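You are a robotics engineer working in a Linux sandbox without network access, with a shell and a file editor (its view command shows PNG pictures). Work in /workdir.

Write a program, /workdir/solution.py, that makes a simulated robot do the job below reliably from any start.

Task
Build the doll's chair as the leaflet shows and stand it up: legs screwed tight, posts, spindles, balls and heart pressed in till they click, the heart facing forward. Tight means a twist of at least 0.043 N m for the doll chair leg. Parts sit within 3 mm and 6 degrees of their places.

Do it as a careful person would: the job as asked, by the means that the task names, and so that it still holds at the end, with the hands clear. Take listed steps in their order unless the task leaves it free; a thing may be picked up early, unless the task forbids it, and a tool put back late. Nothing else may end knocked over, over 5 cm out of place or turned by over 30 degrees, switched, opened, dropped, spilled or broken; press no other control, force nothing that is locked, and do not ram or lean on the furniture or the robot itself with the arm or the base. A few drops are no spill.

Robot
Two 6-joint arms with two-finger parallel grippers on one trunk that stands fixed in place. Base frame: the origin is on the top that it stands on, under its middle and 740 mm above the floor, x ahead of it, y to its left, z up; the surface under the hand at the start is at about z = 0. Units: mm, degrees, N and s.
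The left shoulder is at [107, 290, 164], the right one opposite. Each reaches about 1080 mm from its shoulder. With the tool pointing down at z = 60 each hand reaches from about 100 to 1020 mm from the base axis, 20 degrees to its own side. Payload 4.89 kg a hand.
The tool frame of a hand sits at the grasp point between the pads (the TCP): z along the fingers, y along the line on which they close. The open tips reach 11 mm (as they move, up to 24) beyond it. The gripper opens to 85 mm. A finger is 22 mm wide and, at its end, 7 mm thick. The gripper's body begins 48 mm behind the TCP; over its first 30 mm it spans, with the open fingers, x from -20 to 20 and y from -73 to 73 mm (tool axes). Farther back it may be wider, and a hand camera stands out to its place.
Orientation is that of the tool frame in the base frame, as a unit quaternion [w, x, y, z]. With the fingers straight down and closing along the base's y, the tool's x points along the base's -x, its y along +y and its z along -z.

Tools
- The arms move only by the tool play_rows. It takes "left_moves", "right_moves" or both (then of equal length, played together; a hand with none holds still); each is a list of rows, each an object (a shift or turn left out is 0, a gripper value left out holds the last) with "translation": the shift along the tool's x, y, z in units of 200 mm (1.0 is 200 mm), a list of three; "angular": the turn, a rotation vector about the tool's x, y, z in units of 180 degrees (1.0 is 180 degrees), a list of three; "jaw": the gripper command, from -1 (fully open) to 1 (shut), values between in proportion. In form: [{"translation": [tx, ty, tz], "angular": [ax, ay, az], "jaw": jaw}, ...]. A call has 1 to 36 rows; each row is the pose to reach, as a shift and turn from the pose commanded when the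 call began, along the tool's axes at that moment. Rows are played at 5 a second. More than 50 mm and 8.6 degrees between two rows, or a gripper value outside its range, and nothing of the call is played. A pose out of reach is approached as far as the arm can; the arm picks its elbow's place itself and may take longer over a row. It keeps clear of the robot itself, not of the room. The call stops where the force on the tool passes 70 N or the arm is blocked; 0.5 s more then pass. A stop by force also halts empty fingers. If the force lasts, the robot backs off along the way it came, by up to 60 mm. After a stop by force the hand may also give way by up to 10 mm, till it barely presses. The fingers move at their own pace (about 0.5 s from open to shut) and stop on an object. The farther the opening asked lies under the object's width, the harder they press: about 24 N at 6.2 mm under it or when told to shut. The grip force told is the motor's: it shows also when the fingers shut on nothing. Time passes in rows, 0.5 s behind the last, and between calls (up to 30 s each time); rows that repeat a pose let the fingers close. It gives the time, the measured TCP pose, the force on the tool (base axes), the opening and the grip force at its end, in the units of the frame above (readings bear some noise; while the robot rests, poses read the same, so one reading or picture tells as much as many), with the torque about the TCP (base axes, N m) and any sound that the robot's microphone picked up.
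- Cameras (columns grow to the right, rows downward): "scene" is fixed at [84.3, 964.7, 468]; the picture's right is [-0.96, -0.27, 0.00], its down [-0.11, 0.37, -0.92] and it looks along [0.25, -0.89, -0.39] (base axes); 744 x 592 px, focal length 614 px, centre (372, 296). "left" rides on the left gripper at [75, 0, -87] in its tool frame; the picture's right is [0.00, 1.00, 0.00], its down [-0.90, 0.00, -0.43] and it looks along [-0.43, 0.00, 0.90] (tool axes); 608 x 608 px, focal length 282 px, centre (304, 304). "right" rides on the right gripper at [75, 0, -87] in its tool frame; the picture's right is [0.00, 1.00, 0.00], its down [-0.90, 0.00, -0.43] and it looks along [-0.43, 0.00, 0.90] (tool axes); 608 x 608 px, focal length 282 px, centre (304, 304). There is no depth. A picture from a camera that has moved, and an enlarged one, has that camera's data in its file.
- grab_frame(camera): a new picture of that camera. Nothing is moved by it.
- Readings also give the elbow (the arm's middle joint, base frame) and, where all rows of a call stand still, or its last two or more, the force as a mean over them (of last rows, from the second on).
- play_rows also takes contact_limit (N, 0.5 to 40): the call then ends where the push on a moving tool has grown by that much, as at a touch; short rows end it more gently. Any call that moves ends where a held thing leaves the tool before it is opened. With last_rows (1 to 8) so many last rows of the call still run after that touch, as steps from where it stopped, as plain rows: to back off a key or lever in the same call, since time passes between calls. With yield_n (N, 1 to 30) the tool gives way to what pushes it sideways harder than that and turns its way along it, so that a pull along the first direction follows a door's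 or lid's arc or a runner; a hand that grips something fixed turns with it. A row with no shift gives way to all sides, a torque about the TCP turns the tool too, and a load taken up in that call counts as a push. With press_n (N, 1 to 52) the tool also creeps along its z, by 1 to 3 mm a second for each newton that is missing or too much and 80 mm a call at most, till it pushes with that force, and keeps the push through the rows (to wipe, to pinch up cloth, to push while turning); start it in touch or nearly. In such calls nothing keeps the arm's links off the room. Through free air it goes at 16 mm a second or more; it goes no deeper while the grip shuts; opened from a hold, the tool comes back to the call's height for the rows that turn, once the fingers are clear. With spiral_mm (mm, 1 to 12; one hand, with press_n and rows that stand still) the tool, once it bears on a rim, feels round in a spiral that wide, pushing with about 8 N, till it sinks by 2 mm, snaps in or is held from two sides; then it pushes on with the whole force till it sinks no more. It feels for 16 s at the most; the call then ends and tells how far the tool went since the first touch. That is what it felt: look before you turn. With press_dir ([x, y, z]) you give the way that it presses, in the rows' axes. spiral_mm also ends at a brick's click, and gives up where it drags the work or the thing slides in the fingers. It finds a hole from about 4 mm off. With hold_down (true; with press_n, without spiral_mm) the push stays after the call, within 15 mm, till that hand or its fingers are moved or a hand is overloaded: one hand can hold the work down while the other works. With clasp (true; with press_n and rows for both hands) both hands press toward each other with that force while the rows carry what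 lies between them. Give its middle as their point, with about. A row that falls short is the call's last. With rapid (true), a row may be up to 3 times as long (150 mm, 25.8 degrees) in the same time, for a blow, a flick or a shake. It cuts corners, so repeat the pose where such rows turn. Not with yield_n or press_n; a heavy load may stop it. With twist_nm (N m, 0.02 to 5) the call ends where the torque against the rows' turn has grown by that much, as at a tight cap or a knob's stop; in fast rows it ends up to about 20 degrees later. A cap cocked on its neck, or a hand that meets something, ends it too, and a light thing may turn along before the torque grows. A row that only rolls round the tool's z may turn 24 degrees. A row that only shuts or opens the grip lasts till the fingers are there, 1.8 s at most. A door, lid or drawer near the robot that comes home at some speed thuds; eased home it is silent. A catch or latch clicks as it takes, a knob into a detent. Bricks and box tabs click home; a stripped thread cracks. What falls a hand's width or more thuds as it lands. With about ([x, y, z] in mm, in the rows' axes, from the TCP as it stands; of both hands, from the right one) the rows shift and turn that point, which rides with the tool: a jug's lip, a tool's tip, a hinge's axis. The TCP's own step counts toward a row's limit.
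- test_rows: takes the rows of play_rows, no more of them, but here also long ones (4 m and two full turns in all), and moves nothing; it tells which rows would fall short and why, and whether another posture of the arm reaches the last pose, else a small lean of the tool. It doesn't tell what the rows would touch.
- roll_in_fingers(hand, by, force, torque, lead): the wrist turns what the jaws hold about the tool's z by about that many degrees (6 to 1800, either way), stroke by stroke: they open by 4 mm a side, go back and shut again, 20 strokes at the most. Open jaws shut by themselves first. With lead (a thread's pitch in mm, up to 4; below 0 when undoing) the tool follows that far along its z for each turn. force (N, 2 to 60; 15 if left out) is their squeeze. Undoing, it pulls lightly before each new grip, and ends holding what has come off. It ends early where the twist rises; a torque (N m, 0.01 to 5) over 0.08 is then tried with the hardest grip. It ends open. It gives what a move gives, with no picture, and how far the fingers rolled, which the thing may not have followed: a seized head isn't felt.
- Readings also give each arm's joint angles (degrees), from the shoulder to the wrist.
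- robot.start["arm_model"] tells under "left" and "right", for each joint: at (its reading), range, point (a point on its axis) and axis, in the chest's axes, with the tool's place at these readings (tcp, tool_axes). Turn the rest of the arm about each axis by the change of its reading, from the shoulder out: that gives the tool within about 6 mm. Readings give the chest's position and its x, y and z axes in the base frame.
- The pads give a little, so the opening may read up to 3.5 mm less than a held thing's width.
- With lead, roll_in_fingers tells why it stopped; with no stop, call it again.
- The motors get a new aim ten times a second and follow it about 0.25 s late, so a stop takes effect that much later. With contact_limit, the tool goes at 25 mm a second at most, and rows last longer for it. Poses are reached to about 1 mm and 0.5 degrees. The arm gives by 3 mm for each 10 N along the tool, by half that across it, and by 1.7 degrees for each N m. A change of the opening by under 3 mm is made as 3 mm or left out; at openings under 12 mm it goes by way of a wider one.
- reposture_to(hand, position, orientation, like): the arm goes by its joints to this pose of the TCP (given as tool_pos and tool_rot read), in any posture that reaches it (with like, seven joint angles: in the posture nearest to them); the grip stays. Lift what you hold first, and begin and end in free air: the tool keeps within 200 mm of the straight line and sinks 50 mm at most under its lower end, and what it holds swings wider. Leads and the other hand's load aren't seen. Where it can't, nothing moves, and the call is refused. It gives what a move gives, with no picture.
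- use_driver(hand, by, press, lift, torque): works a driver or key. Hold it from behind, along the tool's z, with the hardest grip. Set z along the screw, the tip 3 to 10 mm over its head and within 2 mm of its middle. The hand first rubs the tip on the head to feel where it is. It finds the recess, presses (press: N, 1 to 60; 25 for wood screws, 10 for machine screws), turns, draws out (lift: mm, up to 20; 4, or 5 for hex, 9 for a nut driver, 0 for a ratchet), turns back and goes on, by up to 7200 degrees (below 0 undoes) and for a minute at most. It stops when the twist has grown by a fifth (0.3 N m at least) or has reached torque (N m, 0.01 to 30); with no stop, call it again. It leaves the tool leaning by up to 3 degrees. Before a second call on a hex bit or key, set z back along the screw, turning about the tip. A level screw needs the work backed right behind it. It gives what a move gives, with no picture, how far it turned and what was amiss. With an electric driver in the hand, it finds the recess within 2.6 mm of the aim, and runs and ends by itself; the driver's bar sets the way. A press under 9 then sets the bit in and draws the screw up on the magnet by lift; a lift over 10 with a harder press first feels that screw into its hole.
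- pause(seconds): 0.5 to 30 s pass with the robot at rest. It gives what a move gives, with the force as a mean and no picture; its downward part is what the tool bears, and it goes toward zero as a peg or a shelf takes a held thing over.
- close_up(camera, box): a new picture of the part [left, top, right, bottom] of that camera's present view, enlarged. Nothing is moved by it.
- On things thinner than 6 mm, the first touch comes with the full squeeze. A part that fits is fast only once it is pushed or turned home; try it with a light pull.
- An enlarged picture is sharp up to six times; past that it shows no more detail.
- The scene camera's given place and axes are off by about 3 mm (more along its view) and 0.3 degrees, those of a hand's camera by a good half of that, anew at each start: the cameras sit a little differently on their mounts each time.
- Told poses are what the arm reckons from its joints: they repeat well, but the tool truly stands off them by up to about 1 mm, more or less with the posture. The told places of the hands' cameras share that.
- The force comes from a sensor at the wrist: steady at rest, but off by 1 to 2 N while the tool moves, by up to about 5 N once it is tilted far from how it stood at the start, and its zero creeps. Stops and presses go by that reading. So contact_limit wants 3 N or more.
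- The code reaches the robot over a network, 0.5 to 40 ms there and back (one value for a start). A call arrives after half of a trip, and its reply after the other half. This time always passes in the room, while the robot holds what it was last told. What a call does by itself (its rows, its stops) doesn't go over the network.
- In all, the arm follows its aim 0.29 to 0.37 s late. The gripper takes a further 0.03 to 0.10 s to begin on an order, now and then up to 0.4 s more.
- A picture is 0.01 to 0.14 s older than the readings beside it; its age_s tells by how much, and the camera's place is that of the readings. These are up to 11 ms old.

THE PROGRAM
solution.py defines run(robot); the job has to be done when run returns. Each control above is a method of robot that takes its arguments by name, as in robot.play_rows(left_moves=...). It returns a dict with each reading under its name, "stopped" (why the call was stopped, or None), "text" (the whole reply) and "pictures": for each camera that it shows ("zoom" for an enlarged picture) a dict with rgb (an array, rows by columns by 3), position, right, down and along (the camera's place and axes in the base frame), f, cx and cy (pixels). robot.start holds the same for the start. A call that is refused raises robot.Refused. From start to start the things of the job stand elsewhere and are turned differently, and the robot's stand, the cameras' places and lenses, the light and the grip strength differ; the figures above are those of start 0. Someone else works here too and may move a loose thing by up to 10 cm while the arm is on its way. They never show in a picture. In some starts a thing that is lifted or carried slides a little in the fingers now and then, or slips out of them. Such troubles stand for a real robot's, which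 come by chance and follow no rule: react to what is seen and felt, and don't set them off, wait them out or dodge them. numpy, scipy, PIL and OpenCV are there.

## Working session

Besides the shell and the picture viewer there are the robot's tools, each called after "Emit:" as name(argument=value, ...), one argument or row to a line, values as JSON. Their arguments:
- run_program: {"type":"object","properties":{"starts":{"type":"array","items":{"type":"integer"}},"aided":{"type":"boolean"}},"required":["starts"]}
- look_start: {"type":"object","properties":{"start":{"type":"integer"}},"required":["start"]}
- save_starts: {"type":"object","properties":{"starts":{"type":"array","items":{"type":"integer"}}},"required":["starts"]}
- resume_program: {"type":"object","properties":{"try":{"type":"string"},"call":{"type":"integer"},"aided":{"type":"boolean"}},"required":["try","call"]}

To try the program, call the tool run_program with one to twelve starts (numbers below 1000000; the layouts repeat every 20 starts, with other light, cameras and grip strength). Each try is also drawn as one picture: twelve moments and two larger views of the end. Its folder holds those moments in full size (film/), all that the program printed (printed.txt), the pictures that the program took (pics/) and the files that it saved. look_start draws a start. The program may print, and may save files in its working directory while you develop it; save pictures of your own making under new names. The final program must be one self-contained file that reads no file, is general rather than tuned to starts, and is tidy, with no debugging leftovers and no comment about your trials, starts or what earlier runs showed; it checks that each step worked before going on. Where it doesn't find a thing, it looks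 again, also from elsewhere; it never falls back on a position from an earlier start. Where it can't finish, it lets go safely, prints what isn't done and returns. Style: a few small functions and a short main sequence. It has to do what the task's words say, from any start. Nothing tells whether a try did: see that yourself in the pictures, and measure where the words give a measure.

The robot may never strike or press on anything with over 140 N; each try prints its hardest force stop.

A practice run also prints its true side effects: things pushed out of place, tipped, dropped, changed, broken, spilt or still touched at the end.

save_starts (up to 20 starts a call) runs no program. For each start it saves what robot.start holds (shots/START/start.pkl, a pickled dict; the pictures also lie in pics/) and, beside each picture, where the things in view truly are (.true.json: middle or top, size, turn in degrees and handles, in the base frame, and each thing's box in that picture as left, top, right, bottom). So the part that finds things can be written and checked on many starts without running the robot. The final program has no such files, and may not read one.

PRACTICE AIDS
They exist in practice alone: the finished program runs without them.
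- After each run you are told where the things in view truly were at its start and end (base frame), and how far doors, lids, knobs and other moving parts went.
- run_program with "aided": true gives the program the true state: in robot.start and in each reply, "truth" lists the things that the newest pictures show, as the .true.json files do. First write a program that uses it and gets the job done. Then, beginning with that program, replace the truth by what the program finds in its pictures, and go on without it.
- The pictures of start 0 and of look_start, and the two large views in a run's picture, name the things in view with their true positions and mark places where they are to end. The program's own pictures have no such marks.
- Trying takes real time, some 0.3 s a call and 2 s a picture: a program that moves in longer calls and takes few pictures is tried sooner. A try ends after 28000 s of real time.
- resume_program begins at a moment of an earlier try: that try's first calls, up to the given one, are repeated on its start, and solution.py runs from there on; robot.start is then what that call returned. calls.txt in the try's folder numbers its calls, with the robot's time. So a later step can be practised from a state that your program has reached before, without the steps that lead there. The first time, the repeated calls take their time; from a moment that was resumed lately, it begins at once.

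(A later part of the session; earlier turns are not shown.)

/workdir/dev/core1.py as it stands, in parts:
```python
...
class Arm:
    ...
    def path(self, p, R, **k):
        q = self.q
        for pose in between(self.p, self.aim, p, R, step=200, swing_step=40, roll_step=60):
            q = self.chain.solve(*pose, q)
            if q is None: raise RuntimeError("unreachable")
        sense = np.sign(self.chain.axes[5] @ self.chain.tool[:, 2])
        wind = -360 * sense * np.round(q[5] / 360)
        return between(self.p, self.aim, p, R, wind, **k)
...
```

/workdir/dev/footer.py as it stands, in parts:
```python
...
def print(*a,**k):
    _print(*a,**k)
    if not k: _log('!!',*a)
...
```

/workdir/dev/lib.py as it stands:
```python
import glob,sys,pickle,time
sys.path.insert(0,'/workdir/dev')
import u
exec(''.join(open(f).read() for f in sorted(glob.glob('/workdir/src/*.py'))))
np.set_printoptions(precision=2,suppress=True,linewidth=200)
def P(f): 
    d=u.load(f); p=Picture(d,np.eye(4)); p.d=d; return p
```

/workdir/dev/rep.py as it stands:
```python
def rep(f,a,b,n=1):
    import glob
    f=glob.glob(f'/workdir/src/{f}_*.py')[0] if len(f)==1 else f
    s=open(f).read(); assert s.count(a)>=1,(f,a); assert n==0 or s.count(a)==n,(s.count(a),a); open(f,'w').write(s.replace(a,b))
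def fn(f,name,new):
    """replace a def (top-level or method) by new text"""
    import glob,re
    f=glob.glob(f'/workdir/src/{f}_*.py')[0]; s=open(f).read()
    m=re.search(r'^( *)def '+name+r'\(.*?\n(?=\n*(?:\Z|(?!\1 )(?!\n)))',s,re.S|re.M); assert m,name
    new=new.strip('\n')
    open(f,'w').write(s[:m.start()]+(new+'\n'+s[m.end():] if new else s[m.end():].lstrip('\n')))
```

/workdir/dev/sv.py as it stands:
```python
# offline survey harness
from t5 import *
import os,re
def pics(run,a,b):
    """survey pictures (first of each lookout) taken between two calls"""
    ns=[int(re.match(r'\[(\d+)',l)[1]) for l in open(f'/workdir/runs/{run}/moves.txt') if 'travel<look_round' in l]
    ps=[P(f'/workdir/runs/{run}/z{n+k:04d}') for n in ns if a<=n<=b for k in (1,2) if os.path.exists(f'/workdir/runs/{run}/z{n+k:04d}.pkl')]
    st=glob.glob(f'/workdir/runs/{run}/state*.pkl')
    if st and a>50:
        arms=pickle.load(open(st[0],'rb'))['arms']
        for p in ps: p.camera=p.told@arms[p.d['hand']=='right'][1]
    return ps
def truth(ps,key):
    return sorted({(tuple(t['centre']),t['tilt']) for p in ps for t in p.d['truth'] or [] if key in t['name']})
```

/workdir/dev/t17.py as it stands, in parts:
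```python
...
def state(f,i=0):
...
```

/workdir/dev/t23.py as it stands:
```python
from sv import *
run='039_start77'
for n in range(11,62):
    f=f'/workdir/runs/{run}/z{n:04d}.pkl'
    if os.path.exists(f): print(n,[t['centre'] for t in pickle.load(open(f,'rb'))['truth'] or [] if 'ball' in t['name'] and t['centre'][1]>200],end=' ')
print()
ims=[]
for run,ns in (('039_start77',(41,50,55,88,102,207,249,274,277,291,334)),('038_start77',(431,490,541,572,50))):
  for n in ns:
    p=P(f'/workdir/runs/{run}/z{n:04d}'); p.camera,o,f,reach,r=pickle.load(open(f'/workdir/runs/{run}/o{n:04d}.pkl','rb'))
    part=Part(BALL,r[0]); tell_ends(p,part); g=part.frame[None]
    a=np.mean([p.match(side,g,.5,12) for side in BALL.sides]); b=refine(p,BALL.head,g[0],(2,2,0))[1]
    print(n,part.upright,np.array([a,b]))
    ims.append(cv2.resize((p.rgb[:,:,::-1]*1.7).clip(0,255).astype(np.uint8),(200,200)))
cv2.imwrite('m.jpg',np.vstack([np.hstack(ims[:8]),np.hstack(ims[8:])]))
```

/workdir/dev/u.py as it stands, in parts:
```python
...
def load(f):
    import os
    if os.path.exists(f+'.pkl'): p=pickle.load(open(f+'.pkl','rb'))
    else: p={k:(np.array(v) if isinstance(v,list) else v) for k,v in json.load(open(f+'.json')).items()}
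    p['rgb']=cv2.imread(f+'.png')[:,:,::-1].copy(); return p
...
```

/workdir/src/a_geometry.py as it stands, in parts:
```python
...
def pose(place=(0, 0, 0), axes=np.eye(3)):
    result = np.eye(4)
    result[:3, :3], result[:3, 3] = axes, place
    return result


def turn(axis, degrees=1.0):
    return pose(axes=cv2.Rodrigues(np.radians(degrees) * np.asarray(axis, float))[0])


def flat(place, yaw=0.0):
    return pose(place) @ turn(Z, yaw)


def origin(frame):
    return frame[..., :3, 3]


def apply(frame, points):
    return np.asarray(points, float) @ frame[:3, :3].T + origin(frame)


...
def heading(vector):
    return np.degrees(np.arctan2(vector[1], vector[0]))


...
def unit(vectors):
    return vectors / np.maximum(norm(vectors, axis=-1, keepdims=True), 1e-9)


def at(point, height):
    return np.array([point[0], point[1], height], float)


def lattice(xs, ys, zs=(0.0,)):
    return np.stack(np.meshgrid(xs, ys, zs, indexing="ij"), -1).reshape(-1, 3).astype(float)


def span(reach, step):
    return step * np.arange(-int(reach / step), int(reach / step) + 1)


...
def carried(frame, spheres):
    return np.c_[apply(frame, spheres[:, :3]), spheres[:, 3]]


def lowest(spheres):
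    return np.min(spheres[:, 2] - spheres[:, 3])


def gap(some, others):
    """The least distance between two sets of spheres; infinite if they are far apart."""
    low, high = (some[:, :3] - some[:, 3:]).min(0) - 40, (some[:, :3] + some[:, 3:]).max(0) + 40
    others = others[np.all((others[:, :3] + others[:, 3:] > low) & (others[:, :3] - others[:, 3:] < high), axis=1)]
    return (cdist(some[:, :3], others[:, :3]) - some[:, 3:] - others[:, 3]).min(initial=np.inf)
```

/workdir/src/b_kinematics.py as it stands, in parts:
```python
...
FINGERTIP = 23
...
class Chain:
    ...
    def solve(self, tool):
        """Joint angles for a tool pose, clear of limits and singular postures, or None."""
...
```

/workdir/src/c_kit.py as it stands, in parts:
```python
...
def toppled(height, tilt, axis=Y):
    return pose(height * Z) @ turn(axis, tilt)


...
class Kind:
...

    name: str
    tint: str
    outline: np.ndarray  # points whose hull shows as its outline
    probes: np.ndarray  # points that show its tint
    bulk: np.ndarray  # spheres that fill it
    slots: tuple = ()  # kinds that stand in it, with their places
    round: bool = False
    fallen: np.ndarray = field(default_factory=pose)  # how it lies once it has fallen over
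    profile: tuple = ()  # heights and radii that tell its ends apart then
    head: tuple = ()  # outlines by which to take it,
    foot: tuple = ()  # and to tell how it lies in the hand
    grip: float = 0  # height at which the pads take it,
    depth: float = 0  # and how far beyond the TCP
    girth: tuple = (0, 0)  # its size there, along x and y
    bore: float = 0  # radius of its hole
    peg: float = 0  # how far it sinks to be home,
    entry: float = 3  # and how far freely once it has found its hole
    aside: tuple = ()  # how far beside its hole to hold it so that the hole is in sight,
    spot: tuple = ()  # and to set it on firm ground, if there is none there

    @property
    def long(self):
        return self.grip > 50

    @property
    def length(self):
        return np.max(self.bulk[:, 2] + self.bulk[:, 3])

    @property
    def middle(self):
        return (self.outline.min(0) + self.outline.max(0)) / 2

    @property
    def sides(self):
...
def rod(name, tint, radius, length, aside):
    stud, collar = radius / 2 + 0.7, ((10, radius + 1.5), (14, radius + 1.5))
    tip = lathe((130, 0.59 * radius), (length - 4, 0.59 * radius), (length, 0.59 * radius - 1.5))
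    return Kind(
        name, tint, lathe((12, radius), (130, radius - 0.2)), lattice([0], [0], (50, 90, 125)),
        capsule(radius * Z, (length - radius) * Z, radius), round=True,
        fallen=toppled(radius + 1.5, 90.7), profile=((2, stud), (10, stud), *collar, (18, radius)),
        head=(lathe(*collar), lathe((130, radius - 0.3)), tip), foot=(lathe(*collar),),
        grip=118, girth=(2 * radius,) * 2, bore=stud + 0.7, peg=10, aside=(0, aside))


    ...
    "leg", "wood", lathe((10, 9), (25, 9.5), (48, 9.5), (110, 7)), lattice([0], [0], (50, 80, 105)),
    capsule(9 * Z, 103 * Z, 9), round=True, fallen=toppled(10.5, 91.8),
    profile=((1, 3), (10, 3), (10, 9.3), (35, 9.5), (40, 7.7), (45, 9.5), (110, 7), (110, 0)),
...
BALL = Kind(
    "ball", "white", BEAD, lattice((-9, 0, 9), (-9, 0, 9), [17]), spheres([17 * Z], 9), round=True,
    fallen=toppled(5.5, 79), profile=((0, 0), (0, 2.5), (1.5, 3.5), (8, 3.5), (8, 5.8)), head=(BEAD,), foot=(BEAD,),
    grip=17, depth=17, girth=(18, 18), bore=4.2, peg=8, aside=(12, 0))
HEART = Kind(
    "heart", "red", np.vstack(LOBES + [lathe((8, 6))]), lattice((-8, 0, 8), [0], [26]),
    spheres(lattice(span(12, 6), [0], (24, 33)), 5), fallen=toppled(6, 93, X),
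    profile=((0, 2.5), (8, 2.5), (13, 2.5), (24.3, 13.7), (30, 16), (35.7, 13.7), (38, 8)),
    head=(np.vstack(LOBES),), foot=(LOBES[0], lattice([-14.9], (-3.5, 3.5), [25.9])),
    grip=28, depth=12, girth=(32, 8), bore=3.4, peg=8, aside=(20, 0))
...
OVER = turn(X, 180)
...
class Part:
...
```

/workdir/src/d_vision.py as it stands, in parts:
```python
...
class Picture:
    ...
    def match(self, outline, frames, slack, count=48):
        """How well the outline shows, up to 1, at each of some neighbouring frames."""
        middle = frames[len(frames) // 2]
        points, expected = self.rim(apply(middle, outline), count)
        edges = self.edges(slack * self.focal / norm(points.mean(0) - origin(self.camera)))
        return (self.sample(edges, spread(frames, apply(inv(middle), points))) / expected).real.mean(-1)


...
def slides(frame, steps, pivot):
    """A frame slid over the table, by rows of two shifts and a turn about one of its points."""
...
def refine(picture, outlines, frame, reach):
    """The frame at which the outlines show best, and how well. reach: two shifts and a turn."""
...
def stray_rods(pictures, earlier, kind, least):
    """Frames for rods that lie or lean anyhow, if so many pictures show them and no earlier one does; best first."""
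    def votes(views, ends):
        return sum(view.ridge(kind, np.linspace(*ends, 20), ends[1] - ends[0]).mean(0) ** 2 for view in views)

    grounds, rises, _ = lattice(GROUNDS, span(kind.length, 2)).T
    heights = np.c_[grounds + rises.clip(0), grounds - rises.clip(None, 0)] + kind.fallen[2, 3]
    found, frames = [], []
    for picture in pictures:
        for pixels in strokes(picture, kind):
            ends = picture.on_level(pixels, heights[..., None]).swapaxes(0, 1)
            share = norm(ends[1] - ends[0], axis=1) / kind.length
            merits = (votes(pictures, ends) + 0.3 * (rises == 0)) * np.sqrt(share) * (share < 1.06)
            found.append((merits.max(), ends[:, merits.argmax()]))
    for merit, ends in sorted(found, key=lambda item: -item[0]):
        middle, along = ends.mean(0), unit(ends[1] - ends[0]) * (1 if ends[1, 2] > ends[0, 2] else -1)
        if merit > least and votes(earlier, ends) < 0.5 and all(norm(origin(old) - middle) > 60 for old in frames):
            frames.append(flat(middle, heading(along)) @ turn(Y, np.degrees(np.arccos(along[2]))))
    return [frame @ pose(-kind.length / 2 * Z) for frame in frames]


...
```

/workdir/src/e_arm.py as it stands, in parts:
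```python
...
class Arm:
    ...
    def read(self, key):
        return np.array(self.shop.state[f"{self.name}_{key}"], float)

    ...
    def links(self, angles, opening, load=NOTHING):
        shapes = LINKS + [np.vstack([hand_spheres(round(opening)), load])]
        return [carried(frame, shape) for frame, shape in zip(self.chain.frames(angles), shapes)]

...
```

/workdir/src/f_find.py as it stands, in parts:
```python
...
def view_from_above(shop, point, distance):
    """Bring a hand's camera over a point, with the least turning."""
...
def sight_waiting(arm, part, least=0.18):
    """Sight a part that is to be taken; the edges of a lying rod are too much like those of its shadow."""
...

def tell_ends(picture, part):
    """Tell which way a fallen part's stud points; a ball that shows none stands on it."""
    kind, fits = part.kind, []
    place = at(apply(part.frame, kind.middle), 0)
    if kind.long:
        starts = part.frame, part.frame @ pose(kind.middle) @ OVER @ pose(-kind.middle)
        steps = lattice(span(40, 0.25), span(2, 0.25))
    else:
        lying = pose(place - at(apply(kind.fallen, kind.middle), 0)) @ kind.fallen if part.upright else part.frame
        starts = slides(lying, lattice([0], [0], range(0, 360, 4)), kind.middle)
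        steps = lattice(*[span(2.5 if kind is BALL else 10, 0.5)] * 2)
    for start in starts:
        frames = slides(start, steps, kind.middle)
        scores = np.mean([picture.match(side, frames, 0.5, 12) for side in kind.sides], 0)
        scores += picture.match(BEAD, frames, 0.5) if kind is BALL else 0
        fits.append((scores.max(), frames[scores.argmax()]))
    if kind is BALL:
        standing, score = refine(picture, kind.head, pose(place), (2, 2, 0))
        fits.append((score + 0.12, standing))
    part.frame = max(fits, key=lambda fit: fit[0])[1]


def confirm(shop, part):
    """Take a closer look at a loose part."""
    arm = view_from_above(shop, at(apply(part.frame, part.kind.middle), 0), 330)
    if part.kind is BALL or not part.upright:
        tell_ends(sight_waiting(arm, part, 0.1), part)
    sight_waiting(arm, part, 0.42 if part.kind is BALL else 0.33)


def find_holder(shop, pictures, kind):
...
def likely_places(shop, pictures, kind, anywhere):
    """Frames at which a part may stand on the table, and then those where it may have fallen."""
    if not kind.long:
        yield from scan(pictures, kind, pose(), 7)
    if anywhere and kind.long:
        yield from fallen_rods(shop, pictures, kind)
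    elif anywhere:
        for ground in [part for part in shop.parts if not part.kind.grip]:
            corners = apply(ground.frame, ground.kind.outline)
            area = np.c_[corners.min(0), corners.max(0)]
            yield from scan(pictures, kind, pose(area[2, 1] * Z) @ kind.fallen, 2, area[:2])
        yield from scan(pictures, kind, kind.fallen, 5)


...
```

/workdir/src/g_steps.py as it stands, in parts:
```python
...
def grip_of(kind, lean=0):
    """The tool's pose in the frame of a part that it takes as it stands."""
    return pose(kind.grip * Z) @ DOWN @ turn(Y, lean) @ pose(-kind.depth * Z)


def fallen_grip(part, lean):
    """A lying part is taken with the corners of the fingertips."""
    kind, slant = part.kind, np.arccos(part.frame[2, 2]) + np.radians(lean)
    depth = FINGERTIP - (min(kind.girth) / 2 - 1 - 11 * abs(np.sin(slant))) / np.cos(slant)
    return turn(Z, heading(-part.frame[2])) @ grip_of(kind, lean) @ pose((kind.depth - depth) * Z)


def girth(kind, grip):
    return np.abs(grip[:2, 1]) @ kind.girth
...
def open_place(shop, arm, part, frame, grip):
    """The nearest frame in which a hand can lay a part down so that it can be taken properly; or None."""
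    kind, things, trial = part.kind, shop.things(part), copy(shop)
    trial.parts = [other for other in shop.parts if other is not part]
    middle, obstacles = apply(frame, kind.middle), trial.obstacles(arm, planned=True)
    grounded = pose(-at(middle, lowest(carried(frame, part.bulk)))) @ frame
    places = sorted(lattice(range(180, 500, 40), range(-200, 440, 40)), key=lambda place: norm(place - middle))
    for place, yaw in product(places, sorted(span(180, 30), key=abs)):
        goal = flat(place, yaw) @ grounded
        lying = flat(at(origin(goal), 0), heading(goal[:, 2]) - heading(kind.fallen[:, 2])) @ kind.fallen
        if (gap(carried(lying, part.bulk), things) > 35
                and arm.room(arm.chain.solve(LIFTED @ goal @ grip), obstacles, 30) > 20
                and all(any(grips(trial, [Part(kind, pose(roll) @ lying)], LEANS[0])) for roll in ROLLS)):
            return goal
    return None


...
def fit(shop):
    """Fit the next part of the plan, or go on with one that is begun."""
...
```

```bash
cd /workdir; python3 - <<'E'
import sys; sys.path.insert(0,'dev')
from rep import *
rep('c','''    fallen: np.ndarray = field(default_factory=pose)  # how it lies once it has fallen over
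''','''    fallen: tuple = (pose(),)  # the ways it may lie once it has fallen, the likeliest first
''')
rep('c','fallen=toppled(radius + 1.5, 90.7)','fallen=(toppled(radius + 1.5, 90.7),)')
rep('c','fallen=toppled(10.5, 91.8)','fallen=(toppled(10.5, 91.8),)')
rep('c','fallen=toppled(5.5, 79)','fallen=(toppled(5.5, 79),)')
rep('c','''fallen=toppled(6, 93, X),
    profile=((0, 2.5), (8, 2.5), (13, 2.5), (24.3, 13.7), (30, 16), (35.7, 13.7), (38, 8)),''','''fallen=(toppled(6, 93, X), toppled(2, 64)),
    profile=((0, 0), (0, 1.8), (1.5, 2.8), (8, 2.8), (8, 6), (13, 4.3)),''')
rep('c','''
    @property
    def sides(self):
        """The straight pieces of its profile, on both sides of its axis."""
        pieces, across = zip(self.profile, self.profile[1:]), Y if self.round else X
''','''
    def sides(self, frame):
        """The straight pieces of its profile, as they show from above on both sides of its axis."""
        pieces, across = zip(self.profile, self.profile[1:]), unit(np.cross(frame[2, :3], Z))
''')
rep('d','kind.fallen[2, 3]','kind.fallen[0][2, 3]')
rep('f','@ kind.fallen, 2','@ kind.fallen[0], 2')
rep('f','kind, kind.fallen, 5','kind, kind.fallen[0], 5')
rep('g','heading(kind.fallen[:, 2])) @ kind.fallen','heading(kind.fallen[0][:, 2])) @ kind.fallen[0]')
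fn('f','tell_ends','''
def tell_ends(picture, part):
    """Tell which way a fallen part's stud points; a ball or heart that shows none stands on it."""
    kind, place, fits = part.kind, at(apply(part.frame, part.kind.grip * Z), 0), []
    if kind.long:
        starts = part.frame, part.frame @ pose(kind.middle) @ OVER @ pose(-kind.middle)
        steps = lattice(span(40, 0.25), span(2, 0.25))
    else:
        starts = [flat(place, yaw) @ pose(-at(apply(lying, kind.grip * Z), 0)) @ lying
                  for lying, yaw in product(kind.fallen, range(0, 360, 4))]
        steps = lattice(*[span(2.5 if kind.round else 7, 0.5)] * 2)
        standing, score = refine(picture, kind.head, flat(place, heading(part.frame[:, 0])), (2, 2, 0))
        fits.append((score + (0.12 if kind.round else 0.4), standing))
    for start in starts:
        frames = slides(start, steps, kind.middle)
        scores = np.mean([picture.match(side, frames, 0.5, 12) for side in kind.sides(start)], 0)
        scores += 0 if kind.long else picture.match(kind.head[0], frames, 0.5)
        fits.append((scores.max(), frames[scores.argmax()]))
    part.frame = max(fits, key=lambda fit: fit[0])[1]
    return fits
''')
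fn('f','confirm','''
def confirm(shop, part):
    """Take a closer look at a loose part."""
    arm = view_from_above(shop, at(apply(part.frame, part.kind.middle), 0), 330)
    if part.kind in (BALL, HEART) or not part.upright:
        tell_ends(sight_waiting(arm, part, 0.1), part)
    sight_waiting(arm, part, 0.42 if part.kind is BALL or part.upright else 0.33)
''')
fn('g','fallen_grip','''
def fallen_grip(part, lean):
    """A lying part is taken with the corners of the fingertips; the flat heart, with the very lowest."""
    kind, slant = part.kind, np.arccos(part.frame[2, 2]) + np.radians(lean)
    shift = np.clip(12 * np.sin(slant), -7, 7) * (kind is HEART)
    depth = FINGERTIP - (min(kind.girth) / 2 - 1 - (11 - abs(shift)) * abs(np.sin(slant))) / np.cos(slant)
    return turn(Z, heading(-part.frame[2])) @ grip_of(kind, lean) @ pose((shift, 0, kind.depth - depth))
''')
E
cat > dev/t26.py <<'E'
from lib import *
import re,os
part=Part(HEART,HEART.fallen[0]); g=part.frame@fallen_grip(part,-48)
print(apply(g,[(-11,0,23),(11,0,23)]), apply(part.frame,[(0,0,30)]))
cases=[('042_start77',n) for n in (90,91,127)]
for f in sorted(glob.glob('/workdir/runs/0[23]*/log.txt')):
    for l in open(f):
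        m=re.match(r'\[(\d+)\|.*sight confirm . heart  s=',l)
        if m: cases.append((f.split('/')[-2],int(m[1])))
for run,n in cases[:24]:
    try: p=P(f'/workdir/runs/{run}/z{n:04d}'); p.camera,o,f,reach,r=pickle.load(open(f'/workdir/runs/{run}/o{n:04d}.pkl','rb'))
    except Exception as e: continue
    t=time.time(); part=Part(HEART,r[0]); fits=np.array([s for s,_ in tell_ends(p,part)])
    T=[t for t in p.d['truth'] if 'heart' in t['name']][0]
    print(run,n,np.array([fits[0],fits[1:91].max(),fits[91:].max()]),round(refine(p,HEART.head,part.frame,(10,10,10))[1],2),T['tilt'],apply(part.frame,19*Z)-T['centre'],round(time.time()-t,1))
E
cd dev; python3 t26.py; sed -i 's/BALL.sides\]/BALL.sides(g[0])]/' t23.py; python3 t23.py | tail -16
```

```text
[[  0.   -30.62   1.53]
 [ -0.   -15.06  17.09]] [[  0.   -29.96   4.43]]
042_start77 90 [0.5  1.13 0.54] 0.49 94 [-0.58  0.33  0.01] 3.1
042_start77 91 [0.47 1.08 0.56] 0.54 94 [-0.69  0.28  0.01] 2.8
042_start77 127 [0.81 0.5  0.92] 0.66 64 [ 0.01 -0.13  0.33] 2.6
031_start52 45 [1.05 0.31 0.62] 0.65 0 [ 0.19 -0.52  0.  ] 3.1
031_start52 87 [1.05 0.3  0.63] 0.65 0 [ 0.68 -0.46  0.  ] 3.3
032_start52 48 [1.07 0.28 0.63] 0.67 0 [ 0.48 -0.56  0.  ] 3.2
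032_start52 108 [1.08 0.32 0.62] 0.68 0 [ 0.15 -0.43  0.  ] 2.3
033_start52 48 [1.06 0.31 0.62] 0.66 0 [ 0.12 -0.44  0.  ] 2.3
033_start52 152 [1.04 0.34 0.63] 0.64 0 [ 0.59 -0.42  0.  ] 2.1
033_start52 211 [1.05 0.28 0.6 ] 0.65 0 [ 0.31 -0.3   0.  ] 2.1
034_start77 74 [1.16 0.27 0.7 ] 0.76 0 [-0.04  0.17  0.  ] 2.0
034_start77 130 [1.05 0.27 0.64] 0.65 0 [0.14 0.08 0.  ] 2.9
034_start77 186 [1.02 0.28 0.65] 0.66 0 [0.05 0.24 0.  ] 3.3
034_start77 242 [1.05 0.33 0.63] 0.65 0 [0.09 0.11 0.  ] 2.5
035_start77 65 [1.16 0.26 0.74] 0.76 0 [0.09 0.22 0.  ] 2.1
035_start77 270 [1.11 0.25 0.66] 0.71 0 [0.13 0.18 0.  ] 2.2
035_start77 434 [1.11 0.29 0.67] 0.71 0 [ 0.41 -0.56  0.  ] 2.0
035_start77 537 [1.14 0.28 0.74] 0.75 0 [ 0.77 -0.52  0.  ] 2.0
035_start77 575 [1.11 0.28 0.64] 0.71 0 [ 0.49 -0.41  0.  ] 2.1
037_start77 57 [1.15 0.26 0.7 ] 0.76 0 [0.28 0.07 0.  ] 2.1
037_start77 134 [1.12 0.32 0.61] 0.72 0 [ 0.43 -0.44  0.  ] 2.1
037_start77 200 [1.13 0.31 0.61] 0.73 0 [ 0.8  -0.24  0.  ] 2.0
037_start77 252 [1.11 0.28 0.62] 0.71 0 [ 0.64 -0.46  0.  ] 2.1
038_start77 57 [1.17 0.26 0.74] 0.77 0 [0.14 0.08 0.  ] 2.2
12 [[202.0, 369.0, 13.0]] 13 [[202.0, 369.0, 13.0]] 15 [[202.0, 369.0, 13.0]] 16 [[202.0, 369.0, 13.0]] 18 [[202.0, 369.0, 13.0]] 19 [[202.0, 369.0, 13.0]] 21 [[202.0, 369.0, 13.0]] 22 [[202.0, 369.0, 13.0]] 25 [[202.0, 369.0, 13.0]] 26 [[202.0, 369.0, 13.0]] 28 [[202.0, 369.0, 13.0]] 29 [[202.0, 369.0, 13.0]] 31 [[202.0, 369.0, 13.0]] 32 [[202.0, 369.0, 13.0]] 34 [[202.0, 369.0, 13.0]] 35 [[202.0, 369.0, 13.0]] 37 [[202.0, 369.0, 13.0]] 38 [[202.0, 369.0, 13.0]] 41 [[202.0, 369.0, 13.0]] 42 [[202.0, 369.0, 13.0]] 44 [[202.0, 369.0, 13.0]] 45 [[202.0, 369.0, 13.0]] 47 [[202.0, 369.0, 13.0]] 50 [[202.0, 369.0, 13.0]] 51 [[202.0, 369.0, 13.0]] 53 [[202.0, 369.0, 13.0]]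 55 [[202.0, 369.0, 13.0]] 56 [[202.0, 369.0, 13.0]] 58 [[202.0, 369.0, 13.0]] 61 [[263.0, 441.0, 8.0]] 
41 False [0.28 0.27]
50 False [0.23 0.29]
55 False [0.23 0.31]
88 False [0.31 0.51]
102 False [0.08 0.35]
207 False [0.16 0.3 ]
249 False [0.45 0.31]
274 False [0.24 0.27]
277 False [0.41 0.32]
291 False [0.07 0.31]
334 False [0.3  0.33]
431 False [0.47 0.52]
490 False [0.33 0.55]
541 False [0.33 0.6 ]
572 False [0.25 0.57]Traceback (most recent call last):
  File "/workdir/dev/t23.py", line 12, in <module>
    a=np.mean([p.match(side,g,.5,12) for side in BALL.sides(g[0])]); b=refine(p,BALL.head,g[0],(2,2,0))[1]
               ~~~~~~~^^^^^^^^^^^^^^
  File "<string>", line 407, in match
  File "<string>", line 401, in rim
IndexError: index 2 is out of bounds for axis 0 with size 2
```

```bash
cd /workdir; python3 - <<'E'
import sys; sys.path.insert(0,'dev')
from rep import *
rep('f','''[1]
    return fits
''','''[1]
''')
rep('f','0.12 if kind.round else 0.4','0.12 if kind.round else 0.3')
E
dev/mk runs/028_start77/state0518.pkl
```

```text
1687 solution.py
```

Emit:
resume_program(
  try="028_start77",
  call=518,
  aided=true,
)

```text
start 77: the program ran to its end; ended at 1302 s after 186 calls; force stops 0; side effects: none; picture: runs/043_start77/film.png
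truly, at the start (base frame, mm): doll chair seat middle [359.0, 68.0, 9.0], turned 92.0 degrees; chair top rail middle [167.0, 38.0, 14.0], turned -155.0 degrees; doll chair leg middle [163.0, 279.0, 65.0], turned -77.0 degrees; doll chair leg middle [176.0, 221.0, 65.0], turned -77.0 degrees; doll chair leg middle [222.0, 293.0, 65.0], turned -77.0 degrees; doll chair leg middle [235.0, 234.0, 65.0], turned -77.0 degrees; chair back post middle [399.0, -113.0, 81.0], turned 114.0 degrees; chair back post middle [436.0, -195.0, 81.0], turned 114.0 degrees; chair spindle middle [417.0, -154.0, 79.0], turned 114.0 degrees; chair spindle middle [344.0, -113.0, 79.0], turned 114.0 degrees; chair spindle middle [363.0, -154.0, 79.0], turned 114.0 degrees; chair spindle middle [381.0, -195.0, 79.0], turned 114.0 degrees; chair spindle middle [399.0, -236.0, 79.0], turned 114.0 degrees; chair ball finial middle [202.0, 369.0, 13.0], turned -97.0 degrees; chair ball finial middle [470.0, -7.0, 13.0], turned -52.0 degrees; wooden heart middle [369.0, 176.0, 19.0], turned -157.0 degrees
truly, at the end (base frame, mm): doll chair seat middle [315.0, 10.0, 109.0], turned 54.0 degrees; chair top rail middle [271.0, 42.0, 252.0], turned -126.0 degrees; doll chair leg middle [324.0, 72.0, 55.0], turned -125.0 degrees; doll chair leg middle [321.0, -63.0, 55.0], turned -126.0 degrees; doll chair leg middle [258.0, -17.0, 55.0], turned -111.0 degrees; chair back post middle [234.0, -9.0, 179.0], turned 101.0 degrees; chair back post middle [308.0, 93.0, 179.0], turned 55.0 degrees; chair spindle middle [246.0, 8.0, 177.0], turned 171.0 degrees; chair spindle middle [296.0, 76.0, 177.0], turned -154.0 degrees; chair spindle middle [283.0, 59.0, 177.0], turned -137.0 degrees; chair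 spindle middle [271.0, 42.0, 177.0], turned -154.0 degrees; chair spindle middle [258.0, 25.0, 177.0], turned -155.0 degrees; chair ball finial middle [308.0, 93.0, 271.0], turned -164.0 degrees; chair ball finial middle [233.0, -9.0, 271.0], turned -104.0 degrees; wooden heart middle [270.0, 42.0, 277.0], turned -130.0 degrees
Trouble: test drop.
Trouble: the fingers missed the heart.
The chair is built.
```

```bash
cd /workdir; dev/sh 043_start77
```

```text
[2|939] D12 [25|976] D13 [48|1013] D14 [57|1033] DROP at [384.9 120. 143.7]
[58|1033] ['release', '_t'] ['heard: thud']
[58|1034] !! Trouble: test drop.
[89|1101] sight confirm l heart s=0.52 d=[-6.9 -0.1 -2.6] at [285.1 159.5 6. ] err=[0.6 0.4 0. ] dyaw=0.4 tilt=94
[90|1101] sight confirm l heart s=0.52 d=[-0.7 -0. -0. ] at [285.1 159.4 6. ] err=[0.6 0.3 0. ] dyaw=0.4 tilt=94
[90|1101] lying heart [285.1 159.4 6. ] [0.97, -0.22, -0.05] err=[0.6 0.3 0. ] dyaw=0.4 tilt=94
[90|1101] survey 71s 327 seat [322 15]; leg [195 259]; spin [ 394 -164]; knob [456 271]; hear [285 159]
[90|1101] drag 0s left [285.1 159.4 6. ] [ 1. -0.2 -0.1] grip [-0. 22.1 23.1] [ 0. -0.9 0.4] to [265.1 159.4 31. ] then [238.1 153.1 6.7] [ 1. 0.3 -0.1]
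[92|1109] sight take l heart s=0.40 d=[ 0.2 -0. -0.8] at [284.4 159.8 6. ] err=[-0.1 0.6 0. ] dyaw=0.2 tilt=94
[105|1142] sight confirm r heart s=0.50 d=[-1.1 0. 0.3] at [238.4 151.9 3.8] err=[ 0.5 -0.4 -2.1] dyaw=0.4 tilt=94
[106|1142] sight confirm r heart s=0.50 d=[ 0.3 -0. -0.2] at [238.1 152.4 6. ] err=[ 0.3 -0.2 0. ] dyaw=-0.4 tilt=94
[106|1142] lying heart [238.1 152.4 6. ] [0.96, 0.28, -0.05] err=[ 0.3 -0.2 0. ] dyaw=-0.4 tilt=94
[106|1142] grip 0s left heart [238.1 152.4 6. ] lean 48
[109|1155] sight take l heart s=0.38 d=[ 1.8 -0. -0.1] at [237.5 154.1 6. ] err=[-0.1 0.9 0. ] dyaw=-2.4 tilt=94
[114|1165] !! Trouble: the fingers missed the heart.
[143|1228] sight confirm l heart s=0.51 d=[-0. -0. -0.] at [150.2 128.3 6. ] err=[0.5 0.4 0. ] dyaw=0.5 tilt=94
[143|1228] lying heart [150.2 128.3 6. ] [0.96, 0.27, -0.05] err=[0.5 0.4 0. ] dyaw=0.5 tilt=94
[143|1228] survey 69s 302 seat [316 10]; leg [195 259]; spin [ 394 -164]; knob [456 271]; hear [150 128]
[143|1228] grip 0s left heart [150.2 128.3 6. ] lean 60
[145|1235] sight take l heart s=0.38 d=[ 0.2 -0. -0.1] at [150. 128.4 6. ] err=[0.4 0.4 0. ] dyaw=0.1 tilt=94
[152|1252] sight load l heart NONE s=0.22 d=[-1.2 -7.2 -0. ] at [285.6 52.6 330. ] err=[ 6.6 -6.3 1. ] dyaw=4.4 tilt=1
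[158|1262] sight load l heart s=0.35 d=[0.2 2. 0. ] at [281.5 59.4 275.7] err=[-0.6 0.5 -0.3] dyaw=4.3 tilt=0
[171|1282] sight take l heart s=0.85 d=[ 0.3 -1.5 0. ] at [271. 42.5 258. ] err=[ 0. 0.5 -2. ] dyaw=-0.5 tilt=0
[179|1293] D15 [182|1296] sight check_chair l top rail s=0.67 d=[1.4 0.1 0. ] at [271.3 43.9 238. ] err=[ 0.3 1.9 -0. ] dyaw=-0.1 tilt=0
[183|1296] sight check_chair l ball s=0.68 d=[0. 0. 0.] at [233.4 -8.2 258. ] err=[ 0.4 0.8 -0. ] tilt=0
[184|1296] sight check_chair l ball s=0.52 d=[-0.9 0.1 0. ] at [307. 92.9 258. ] err=[-1. -0.1 -0. ] tilt=0
[185|1296] sight check_chair l heart s=0.36 d=[-0. 2.9 0. ] at [268.2 44.3 258. ] err=[-1.8 2.3 -0. ] dyaw=3.9 tilt=0
[185|1296] !! The chair is built.
```

```bash
cd /workdir; dev/mv 043_start77 91 115; echo; dev/mv 043_start77 146 179
```

```text
[91|1109.3] l travel<_t p=[290.7,158.7,83.0] q6=17.0 F=[0.2,-1.0,-0.1] T=[0.15,0.06,0.03] w=45.6 g=0.2 
[93|1112.6] l take<draw_out {6} p=[308.5,154.5,41.0] q6=15.9 F=[-0.9,-0.9,0.0] T=[0.16,-0.09,0.03] w=45.6 g=0.1 
[94|1115.3] l touch<take {3} p=[308.5,154.3,23.9] q6=15.9 F=[-0.8,-0.1,0.2] T=[0.02,-0.08,-0.02] w=45.9 g=0.4 STOP
[95|1116.5] l take<draw_out p=[308.5,154.3,25.1] q6=16.0 F=[-0.8,-0.3,-0.6] T=[0.07,-0.11,-0.01] w=45.9 g=0.1 
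[96|1118.2] l grasp<take p=[308.6,154.3,25.7] q6=16.0 F=[-0.7,-0.6,-0.4] T=[0.11,-0.07,0.01] w=32.3 g=34.6 
[97|1119.6] l draw_out<pick p=[308.3,154.5,50.7] q6=16.0 F=[-1.1,-0.5,-1.5] T=[0.09,-0.18,0.0] w=32.3 g=34.1 held err=[ 0.3 -0.3 -2.8] dyaw=1.3 tilt=93
[98|1120.8] l draw_out<pick p=[289.1,153.9,51.3] q6=18.1 F=[-0.1,-0.5,-1.1] T=[0.09,-0.02,-0.01] w=32.3 g=34.7 held err=[ 0.1 -0.9 -3.2] dyaw=1.3 tilt=93
[99|1123.5] l travel<_t p=[260.5,160.2,78.2] q6=57.2 F=[-0.1,-0.8,-1.5] T=[0.15,-0.04,0.01] w=32.3 g=34.7 held err=[ 0.6 -0.3 -3.4] dyaw=1.3 tilt=93
[100|1129.7] l touch<put_back {3} p=[260.8,160.0,25.5] q6=57.2 F=[-1.0,-0.8,0.2] T=[0.11,-0.15,-0.01] w=32.3 g=35.3 STOP held err=[-0.1 0.5 -3.1] dyaw=1.3 tilt=93
[101|1130.8] l release<let_go p=[260.7,160.0,25.5] q6=57.2 F=[-1.2,-0.6,-1.0] T=[0.13,-0.17,-0.01] w=49.0 g=0.2 
[102|1132.0] l let_go<put_back p=[242.1,154.9,77.3] q6=60.7 F=[0.5,-0.7,-1.5] T=[0.15,0.03,0.01] w=49.0 g=0.0 
[103|1137.1] l travel<_t p=[-15.5,257.9,487.9] q6=103.3 F=[-0.1,-0.4,-1.4] T=[0.08,-0.01,-0.01] w=49.0 g=0.1 
[104|1141.8] r travel<_t p=[299.6,136.4,327.4] q6=83.6 F=[0.2,0.3,-1.2] T=[-0.04,0.03,0.0] w=27.5 g=0.0 
[107|1149.7] r travel<_t p=[-9.0,-260.0,491.9] q6=121.0 F=[0.3,0.9,-1.0] T=[-0.13,0.06,0.0] w=27.5 g=0.0 
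[108|1154.9] l travel<_t p=[319.5,175.8,70.6] q6=18.1 F=[0.5,-1.8,0.5] T=[0.18,-0.03,-0.16] w=45.6 g=0.0 
[110|1158.7] l take<pick {6} p=[276.2,163.9,39.3] q6=19.1 F=[1.0,-1.7,0.6] T=[0.17,0.03,-0.18] w=45.6 g=0.0 
[111|1161.2] l touch<take {3} p=[276.6,163.7,23.1] q6=19.1 F=[1.5,-1.0,1.7] T=[0.1,0.06,-0.08] w=45.6 g=0.3 STOP
[112|1162.4] l take<pick p=[276.3,164.0,25.0] q6=19.1 F=[0.7,-1.5,-0.2] T=[0.11,0.09,-0.14] w=45.6 g=0.0 
[113|1163.7] l grasp<take p=[276.3,164.0,24.9] q6=19.1 F=[0.8,-1.8,-0.4] T=[0.14,0.11,-0.17] w=0.0 g=28.4 
[114|1164.9] l grasp<take p=[276.4,163.9,25.0] q6=19.1 F=[1.0,-2.1,-0.3] T=[0.17,0.13,-0.2] w=47.9 g=0.1 
[115|1170.0] l travel<_t p=[-15.8,258.6,487.4] q6=61.7 F=[-0.1,-1.4,-1.6] T=[0.2,-0.02,-0.01] w=47.9 g=0.0 

[146|1238.7] l take<pick {6} p=[183.6,137.1,40.6] q6=33.2 F=[0.9,-0.9,0.5] T=[0.09,0.06,-0.05] w=45.2 g=0.0 
[147|1241.3] l touch<take {3} p=[183.9,137.1,24.3] q6=33.2 F=[1.4,-2.0,0.7] T=[0.2,0.1,-0.12] w=45.2 g=0.2 STOP
[148|1242.5] l take<pick p=[184.0,137.0,26.0] q6=33.2 F=[0.9,-1.9,0.1] T=[0.19,0.1,-0.12] w=45.2 g=0.1 
[149|1244.2] l grasp<take p=[184.0,137.0,25.9] q6=33.2 F=[1.1,-1.7,-0.1] T=[0.17,0.13,-0.11] w=32.3 g=35.1 
[150|1245.6] l pick<begin p=[183.6,137.4,50.6] q6=33.2 F=[-0.2,-1.7,-0.8] T=[0.16,0.03,-0.1] w=32.3 g=35.1 held err=[ 0.6 0.3 -2.2] dyaw=0.3 tilt=93
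[151|1252.5] l travel<_t p=[262.1,71.0,363.5] q6=5.3 F=[-2.2,-1.0,0.5] T=[0.17,-0.02,0.21] w=32.3 g=34.5 held err=[ 1.4 -1.1 1. ] dyaw=4.4 tilt=1
[153|1253.8] l feel_length<line_up p=[265.1,71.1,341.8] q6=4.9 F=[-2.7,-0.9,0.7] T=[0.15,-0.04,0.21] w=32.3 g=34.5 held err=[ 1.4 -1. 0.3] dyaw=4.4 tilt=1
[154|1258.9] l touch<feel_length {3} p=[265.5,70.7,300.5] q6=4.9 F=[-1.8,-1.2,1.1] T=[0.13,-0.03,0.18] w=32.3 g=34.0 STOP held err=[ 0.9 -1.5 1.2] dyaw=4.3 tilt=0
[155|1259.8] l feel_length<line_up p=[265.3,70.8,305.7] q6=4.9 F=[-2.2,-1.3,-0.7] T=[0.1,-0.15,0.22] w=32.3 g=35.1 held err=[ 0.7 -1.4 0.1] dyaw=4.3 tilt=0
[156|1261.6] l ease<line_up {6} p=[264.5,71.3,310.3] q6=4.9 F=[-1.6,-1.7,0.2] T=[0.18,0.01,0.2] w=32.3 g=34.6 held err=[ 0.9 -0.9 -0.3] dyaw=4.3 tilt=0
[159|1264.2] l ease<feel_in {6} p=[253.3,55.1,303.6] q6=7.9 F=[-2.4,-0.8,-0.4] T=[0.08,-0.12,0.2] w=32.3 g=34.9 held err=[0.2 0.3 0. ] dyaw=4.3 tilt=0
[160|1265.4] l settle<feel_in p=[253.2,55.1,302.5] q6=7.9 F=[-2.6,-1.5,0.1] T=[0.17,-0.09,0.29] w=32.3 g=34.6 held err=[ 0.1 0.3 -0.1] dyaw=4.3 tilt=0
[161|1266.6] l settle<feel_in p=[252.5,54.3,303.4] q6=8.0 F=[-2.5,-1.3,-0.1] T=[0.13,-0.1,0.25] w=32.3 g=34.8 held err=[-0.6 0.5 -0.2] dyaw=4.3 tilt=0
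[162|1267.9] l settle<feel_in p=[252.5,55.9,303.6] q6=7.9 F=[-2.0,-1.6,-0.1] T=[0.16,-0.06,0.23] w=32.3 g=34.4 held err=[-0.6 0.1 0. ] dyaw=4.3 tilt=0
[163|1269.3] l touch<feel_in {3} p=[252.4,55.8,300.4] q6=7.9 F=[-2.7,-1.5,0.7] T=[0.17,-0.09,0.27] w=32.3 g=34.2 STOP held err=[-0.7 -0. -0.2] dyaw=4.3 tilt=0
[164|1270.1] l feel_in<feel_in p=[253.1,55.2,303.4] q6=7.8 F=[-2.2,-0.9,0.0] T=[0.12,-0.07,0.18] w=32.3 g=34.5 held err=[-0. 0.4 -0.2] dyaw=4.3 tilt=0
[165|1271.4] l settle<feel_in p=[252.6,54.3,303.7] q6=8.0 F=[-2.1,-1.2,0.1] T=[0.16,-0.04,0.19] w=32.3 g=35.4 held err=[-0.5 0.5 0.1] dyaw=4.3 tilt=0
[166|1272.8] l touch<feel_in {3} p=[252.7,54.4,296.0] q6=8.0 F=[-2.2,-1.2,0.2] T=[0.14,-0.09,0.22] w=32.3 g=35.0 held err=[-0.4 0.6 -0.5] dyaw=4.3 tilt=0
[167|1274.0] l touch<begin {3} p=[252.5,54.6,293.9] q6=8.0 F=[-1.8,-1.1,2.0] T=[0.14,-0.01,0.17] w=32.3 g=34.6 STOP held err=[-0.6 0.8 -0.6] dyaw=4.4 tilt=0
[168|1275.1] l release<let_go p=[252.5,54.6,293.9] q6=8.0 F=[-1.5,-1.1,0.2] T=[0.14,-0.01,0.15] w=42.8 g=0.0 
[169|1276.3] l let_go<begin p=[213.3,82.2,320.5] q6=10.5 F=[-1.9,-1.8,0.2] T=[0.2,-0.05,0.24] w=42.8 g=0.1 
[170|1281.6] l travel<_t p=[269.6,43.3,359.0] q6=97.0 F=[-0.5,-1.1,-1.5] T=[0.17,-0.05,-0.02] w=21.8 g=0.0 
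[172|1282.8] l take<regrip p=[271.0,42.2,352.9] q6=93.7 F=[-0.1,-1.0,-0.5] T=[0.15,0.0,0.01] w=21.8 g=0.1 
[173|1286.1] l ease<take {6} p=[271.5,42.0,297.8] q6=93.7 F=[0.8,-1.1,0.2] T=[0.15,0.14,0.02] w=21.8 g=0.0 
[174|1287.1] l grasp<take p=[271.5,42.0,297.8] q6=93.2 F=[0.9,-1.0,-0.6] T=[0.14,0.15,0.02] w=8.2 g=35.2 
[175|1288.2] l regrip<begin p=[270.0,43.6,297.9] q6=93.2 F=[0.9,-1.0,0.2] T=[0.14,0.11,0.0] w=8.2 g=34.5 held err=[-0.5 1.1 -1.9] dyaw=0.5 tilt=0
[176|1289.6] l press<press_home {12} p=[270.4,43.2,296.2] q6=93.2 F=[-0.1,-0.1,10.2] T=[0.17,0.12,0.0] w=8.2 g=34.7 heard: snap held err=[-0. 1.6 -1.6] dyaw=0.5 tilt=0
[177|1291.0] l press<fit {1} p=[270.5,43.1,296.3] q6=93.2 F=[0.3,-0.6,2.7] T=[0.13,0.07,0.0] w=8.2 g=34.9 held err=[ 0. 1.6 -1.5] dyaw=0.5 tilt=0
[178|1292.1] l release<let_go p=[270.5,42.9,295.5] q6=93.2 F=[0.6,-1.1,-0.3] T=[0.16,0.11,0.01] w=17.7 g=0.0 
[179|1293.3] l let_go<fit p=[269.7,43.6,350.8] q6=93.2 F=[0.4,-1.5,-1.1] T=[0.21,0.06,-0.01] w=17.7 g=0.1 
```

```bash
cd /workdir; cat > dev/tr.py <<'E'
# tr.py RUN name : print when a thing's true place changes
import sys,glob,pickle
last=None
for f in sorted(glob.glob(f'/workdir/runs/{sys.argv[1]}/z*.pkl')):
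    T=[(t['centre'],t['yaw'],t['tilt']) for t in pickle.load(open(f,'rb'))['truth'] or [] if sys.argv[2] in t['name']]
    if T and T!=last: print(f[-8:-4],T); last=T
E
python3 dev/tr.py 043_start77 seat; dev/mv 043_start77 55 62
```

```text
0004 [([321.0, 14.0, 109.0], 49.0, 0)]
0027 [([322.0, 14.0, 109.0], 49.0, 0)]
0117 [([315.0, 10.0, 109.0], 54.0, 0)]
[55|1029.5] l pick<begin p=[368.3,176.0,64.8] q6=-138.5 F=[-0.3,-1.1,-1.1] T=[0.16,-0.02,-0.02] w=8.2 g=34.6 held err=[-0.4 0.1 -0.3] dyaw=0.2 tilt=0
[56|1031.3] l _t<carry p=[393.1,105.4,180.1] q6=-122.1 F=[-0.2,-1.1,-0.9] T=[0.16,-0.02,-0.02] w=8.2 g=35.1 held err=[-0.5 -0.3 0. ] dyaw=0.4 tilt=1
[57|1033.0] l _t<carry p=[393.2,105.4,180.1] q6=-113.9 F=[1.1,-1.5,-0.7] T=[0.21,0.18,0.04] w=8.2 g=34.9 held err=[-0. 0.2 -0.1] dyaw=0.7 tilt=25
[58|1034.0] l release<_t p=[393.9,106.5,180.1] q6=-114.0 F=[1.1,-1.7,-0.9] T=[0.25,0.17,0.03] w=17.7 g=0.0 heard: thud 
[59|1039.1] l travel<_t p=[-15.1,257.7,486.1] q6=-72.0 F=[0.6,-1.3,-0.9] T=[0.2,0.1,0.0] w=18.0 g=0.1 
[60|1042.5] r travel<_t p=[279.7,-159.4,429.6] q6=26.4 F=[-0.7,0.4,-0.3] T=[-0.06,-0.09,-0.01] w=27.5 g=0.1 
```

```bash
cd /workdir/dev; cat t17.py | head -20; cat > t27.py <<'E'
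exec(open('t17.py').read().split('if __name__')[0])
for f in sorted(glob.glob('/workdir/runs/043_start77/z0[01]*.pkl')):
    n=int(f[-8:-4])
    if 80<n<120: print(n,[(t['centre'],t['yaw']) for t in pickle.load(open(f,'rb'))['truth'] or [] if 'seat' in t['name'] or 'rail' in t['name']])
E
python3 t27.py 2>&1 | tail -20
```

```text
from sv import *
def state(f,i=0):
    d=pickle.load(open('/workdir/runs/'+f,'rb')); shop=world(i); shop.parts=[]
    K={k.name:k for k in [SEAT,LEG,POST,SPINDLE,RAIL,BALL,HEART,*HOLDERS]}
    for n,f in d['parts']:
        if n=='seat': shop.seat.frame=f; shop.parts.append(shop.seat)
        else: shop.parts.append(Part(K[n],f))
    shop.seat.fitted=PLAN[:d['n']]; shop.clutter=d['clutter']
    for a,(aim,c) in zip(shop.arms,d['arms']): a.correction=c
    return shop
if __name__=='__main__':
    shop=state('030_start52/state0116.pkl'); t=time.time(); (arm,part,f,g),way=choose_drag(shop)
    print(time.time()-t,arm.name,origin(f),f[:3,2],origin(g),g[:3,2],way[-1]@inv(g))
81 [([322.0, 14.0, 109.0], 49.0), ([281.0, 51.0, 252.0], -131.0)]
83 [([322.0, 14.0, 109.0], 49.0), ([281.0, 51.0, 252.0], -131.0)]
84 [([322.0, 14.0, 109.0], 49.0), ([281.0, 51.0, 252.0], -131.0)]
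86 [([322.0, 14.0, 109.0], 49.0), ([281.0, 51.0, 252.0], -131.0)]
87 [([322.0, 14.0, 109.0], 49.0), ([281.0, 51.0, 252.0], -131.0)]
89 [([322.0, 14.0, 109.0], 49.0), ([281.0, 51.0, 252.0], -131.0)]
90 [([322.0, 14.0, 109.0], 49.0), ([281.0, 51.0, 252.0], -131.0)]
92 [([322.0, 14.0, 109.0], 49.0), ([281.0, 51.0, 252.0], -131.0)]
105 [([322.0, 14.0, 109.0], 49.0), ([281.0, 51.0, 252.0], -131.0)]
106 [([322.0, 14.0, 109.0], 49.0), ([281.0, 51.0, 252.0], -131.0)]
109 [([322.0, 14.0, 109.0], 49.0), ([281.0, 51.0, 252.0], -131.0)]
117 [([315.0, 10.0, 109.0], 54.0), ([271.0, 42.0, 252.0], -126.0)]
118 [([315.0, 10.0, 109.0], 54.0), ([271.0, 42.0, 252.0], -126.0)]
```

```bash
cd /workdir/dev; cat > t27.py <<'E'
exec(open('t17.py').read().split('if __name__')[0])
shop=state('043_start77/state0048.pkl'); arm=shop.left
part=Part(HEART,flat((237.5,154.1,0),heading((0.96,0.28))+90-2)@HEART.fallen[0]); print(part.frame)
tool=part.frame@fallen_grip(part,-48); print(tool)
chair=carried(shop.seat.frame,shop.seat.bulk)
for T in [tool@pose(-60*Z),tool]+[pose(h*Z)@tool for h in (40,80,120,160,200,240)]:
    a=arm.chain.solve(T); print(a,[round(gap(l,chair),1) for l in arm.links(a,46)])
a=arm.chain.solve(tool); print(np.array([origin(f) for f in arm.chain.frames(a)]))
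E
python3 t27.py 2>&1 | tail -30; ls ../runs/043_start77/film
```

```text
[[ -0.25   0.05   0.97 237.5 ]
 [  0.97   0.01   0.25 154.1 ]
 [  0.     1.    -0.05   6.  ]
 [  0.     0.     0.     1.  ]]
[[ -0.69  -0.25  -0.69 275.4 ]
 [ -0.17   0.97  -0.17 163.73]
 [  0.71   0.    -0.71  25.58]
 [  0.     0.     0.     1.  ]]
[  9.14  12.66 121.24  91.36  73.69  17.01] [np.float64(inf), np.float64(inf), np.float64(inf), np.float64(inf), np.float64(inf), np.float64(59.4), np.float64(18.8)]
[ 11.48  14.27 128.52 100.77  72.12  18.82] [np.float64(inf), np.float64(inf), np.float64(inf), np.float64(inf), np.float64(inf), np.float64(30.7), np.float64(14.4)]
[ 11.48   9.12 126.44  93.55  72.12  18.82] [np.float64(inf), np.float64(inf), np.float64(inf), np.float64(inf), np.float64(inf), np.float64(33.1), np.float64(-4.4)]
[ 11.48   4.71 123.76  86.45  72.12  18.82] [np.float64(inf), np.float64(inf), np.float64(inf), np.float64(inf), np.float64(inf), np.float64(36.6), np.float64(2.4)]
[ 11.48   1.06 120.51  79.55  72.12  18.82] [np.float64(inf), np.float64(inf), np.float64(inf), np.float64(inf), np.float64(inf), np.float64(35.6), np.float64(2.4)]
[ 11.48  -1.85 116.75  72.89  72.12  18.82] [np.float64(inf), np.float64(inf), np.float64(inf), np.float64(inf), np.float64(inf), np.float64(29.3), np.float64(-0.3)]
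[ 11.48  -4.04 112.52  66.46  72.12  18.82] [np.float64(inf), np.float64(inf), np.float64(inf), np.float64(inf), np.float64(inf), np.float64(35.8), np.float64(-3.8)]
[ 11.48  -5.57 107.83  60.25  72.12  18.82] [np.float64(inf), np.float64(inf), np.float64(inf), np.float64(inf), np.float64(inf), np.float64(52.2), np.float64(6.7)]
[[ 60.1  420.   163.9 ]
 [ 32.64 284.76 163.9 ]
 [161.34 392.3  575.79]
 [393.7  345.13 263.63]
 [368.43 220.67 263.63]
 [441.25 205.88 196.7 ]
 [275.4  163.73  25.58]]
00_938s.png
01_991s.png
02_991s.png
03_1046s.png
04_1101s.png
05_1101s.png
06_1159s.png
07_1159s.png
08_1228s.png
09_1293s.png
10_1293s.png
11_1302s.png
```

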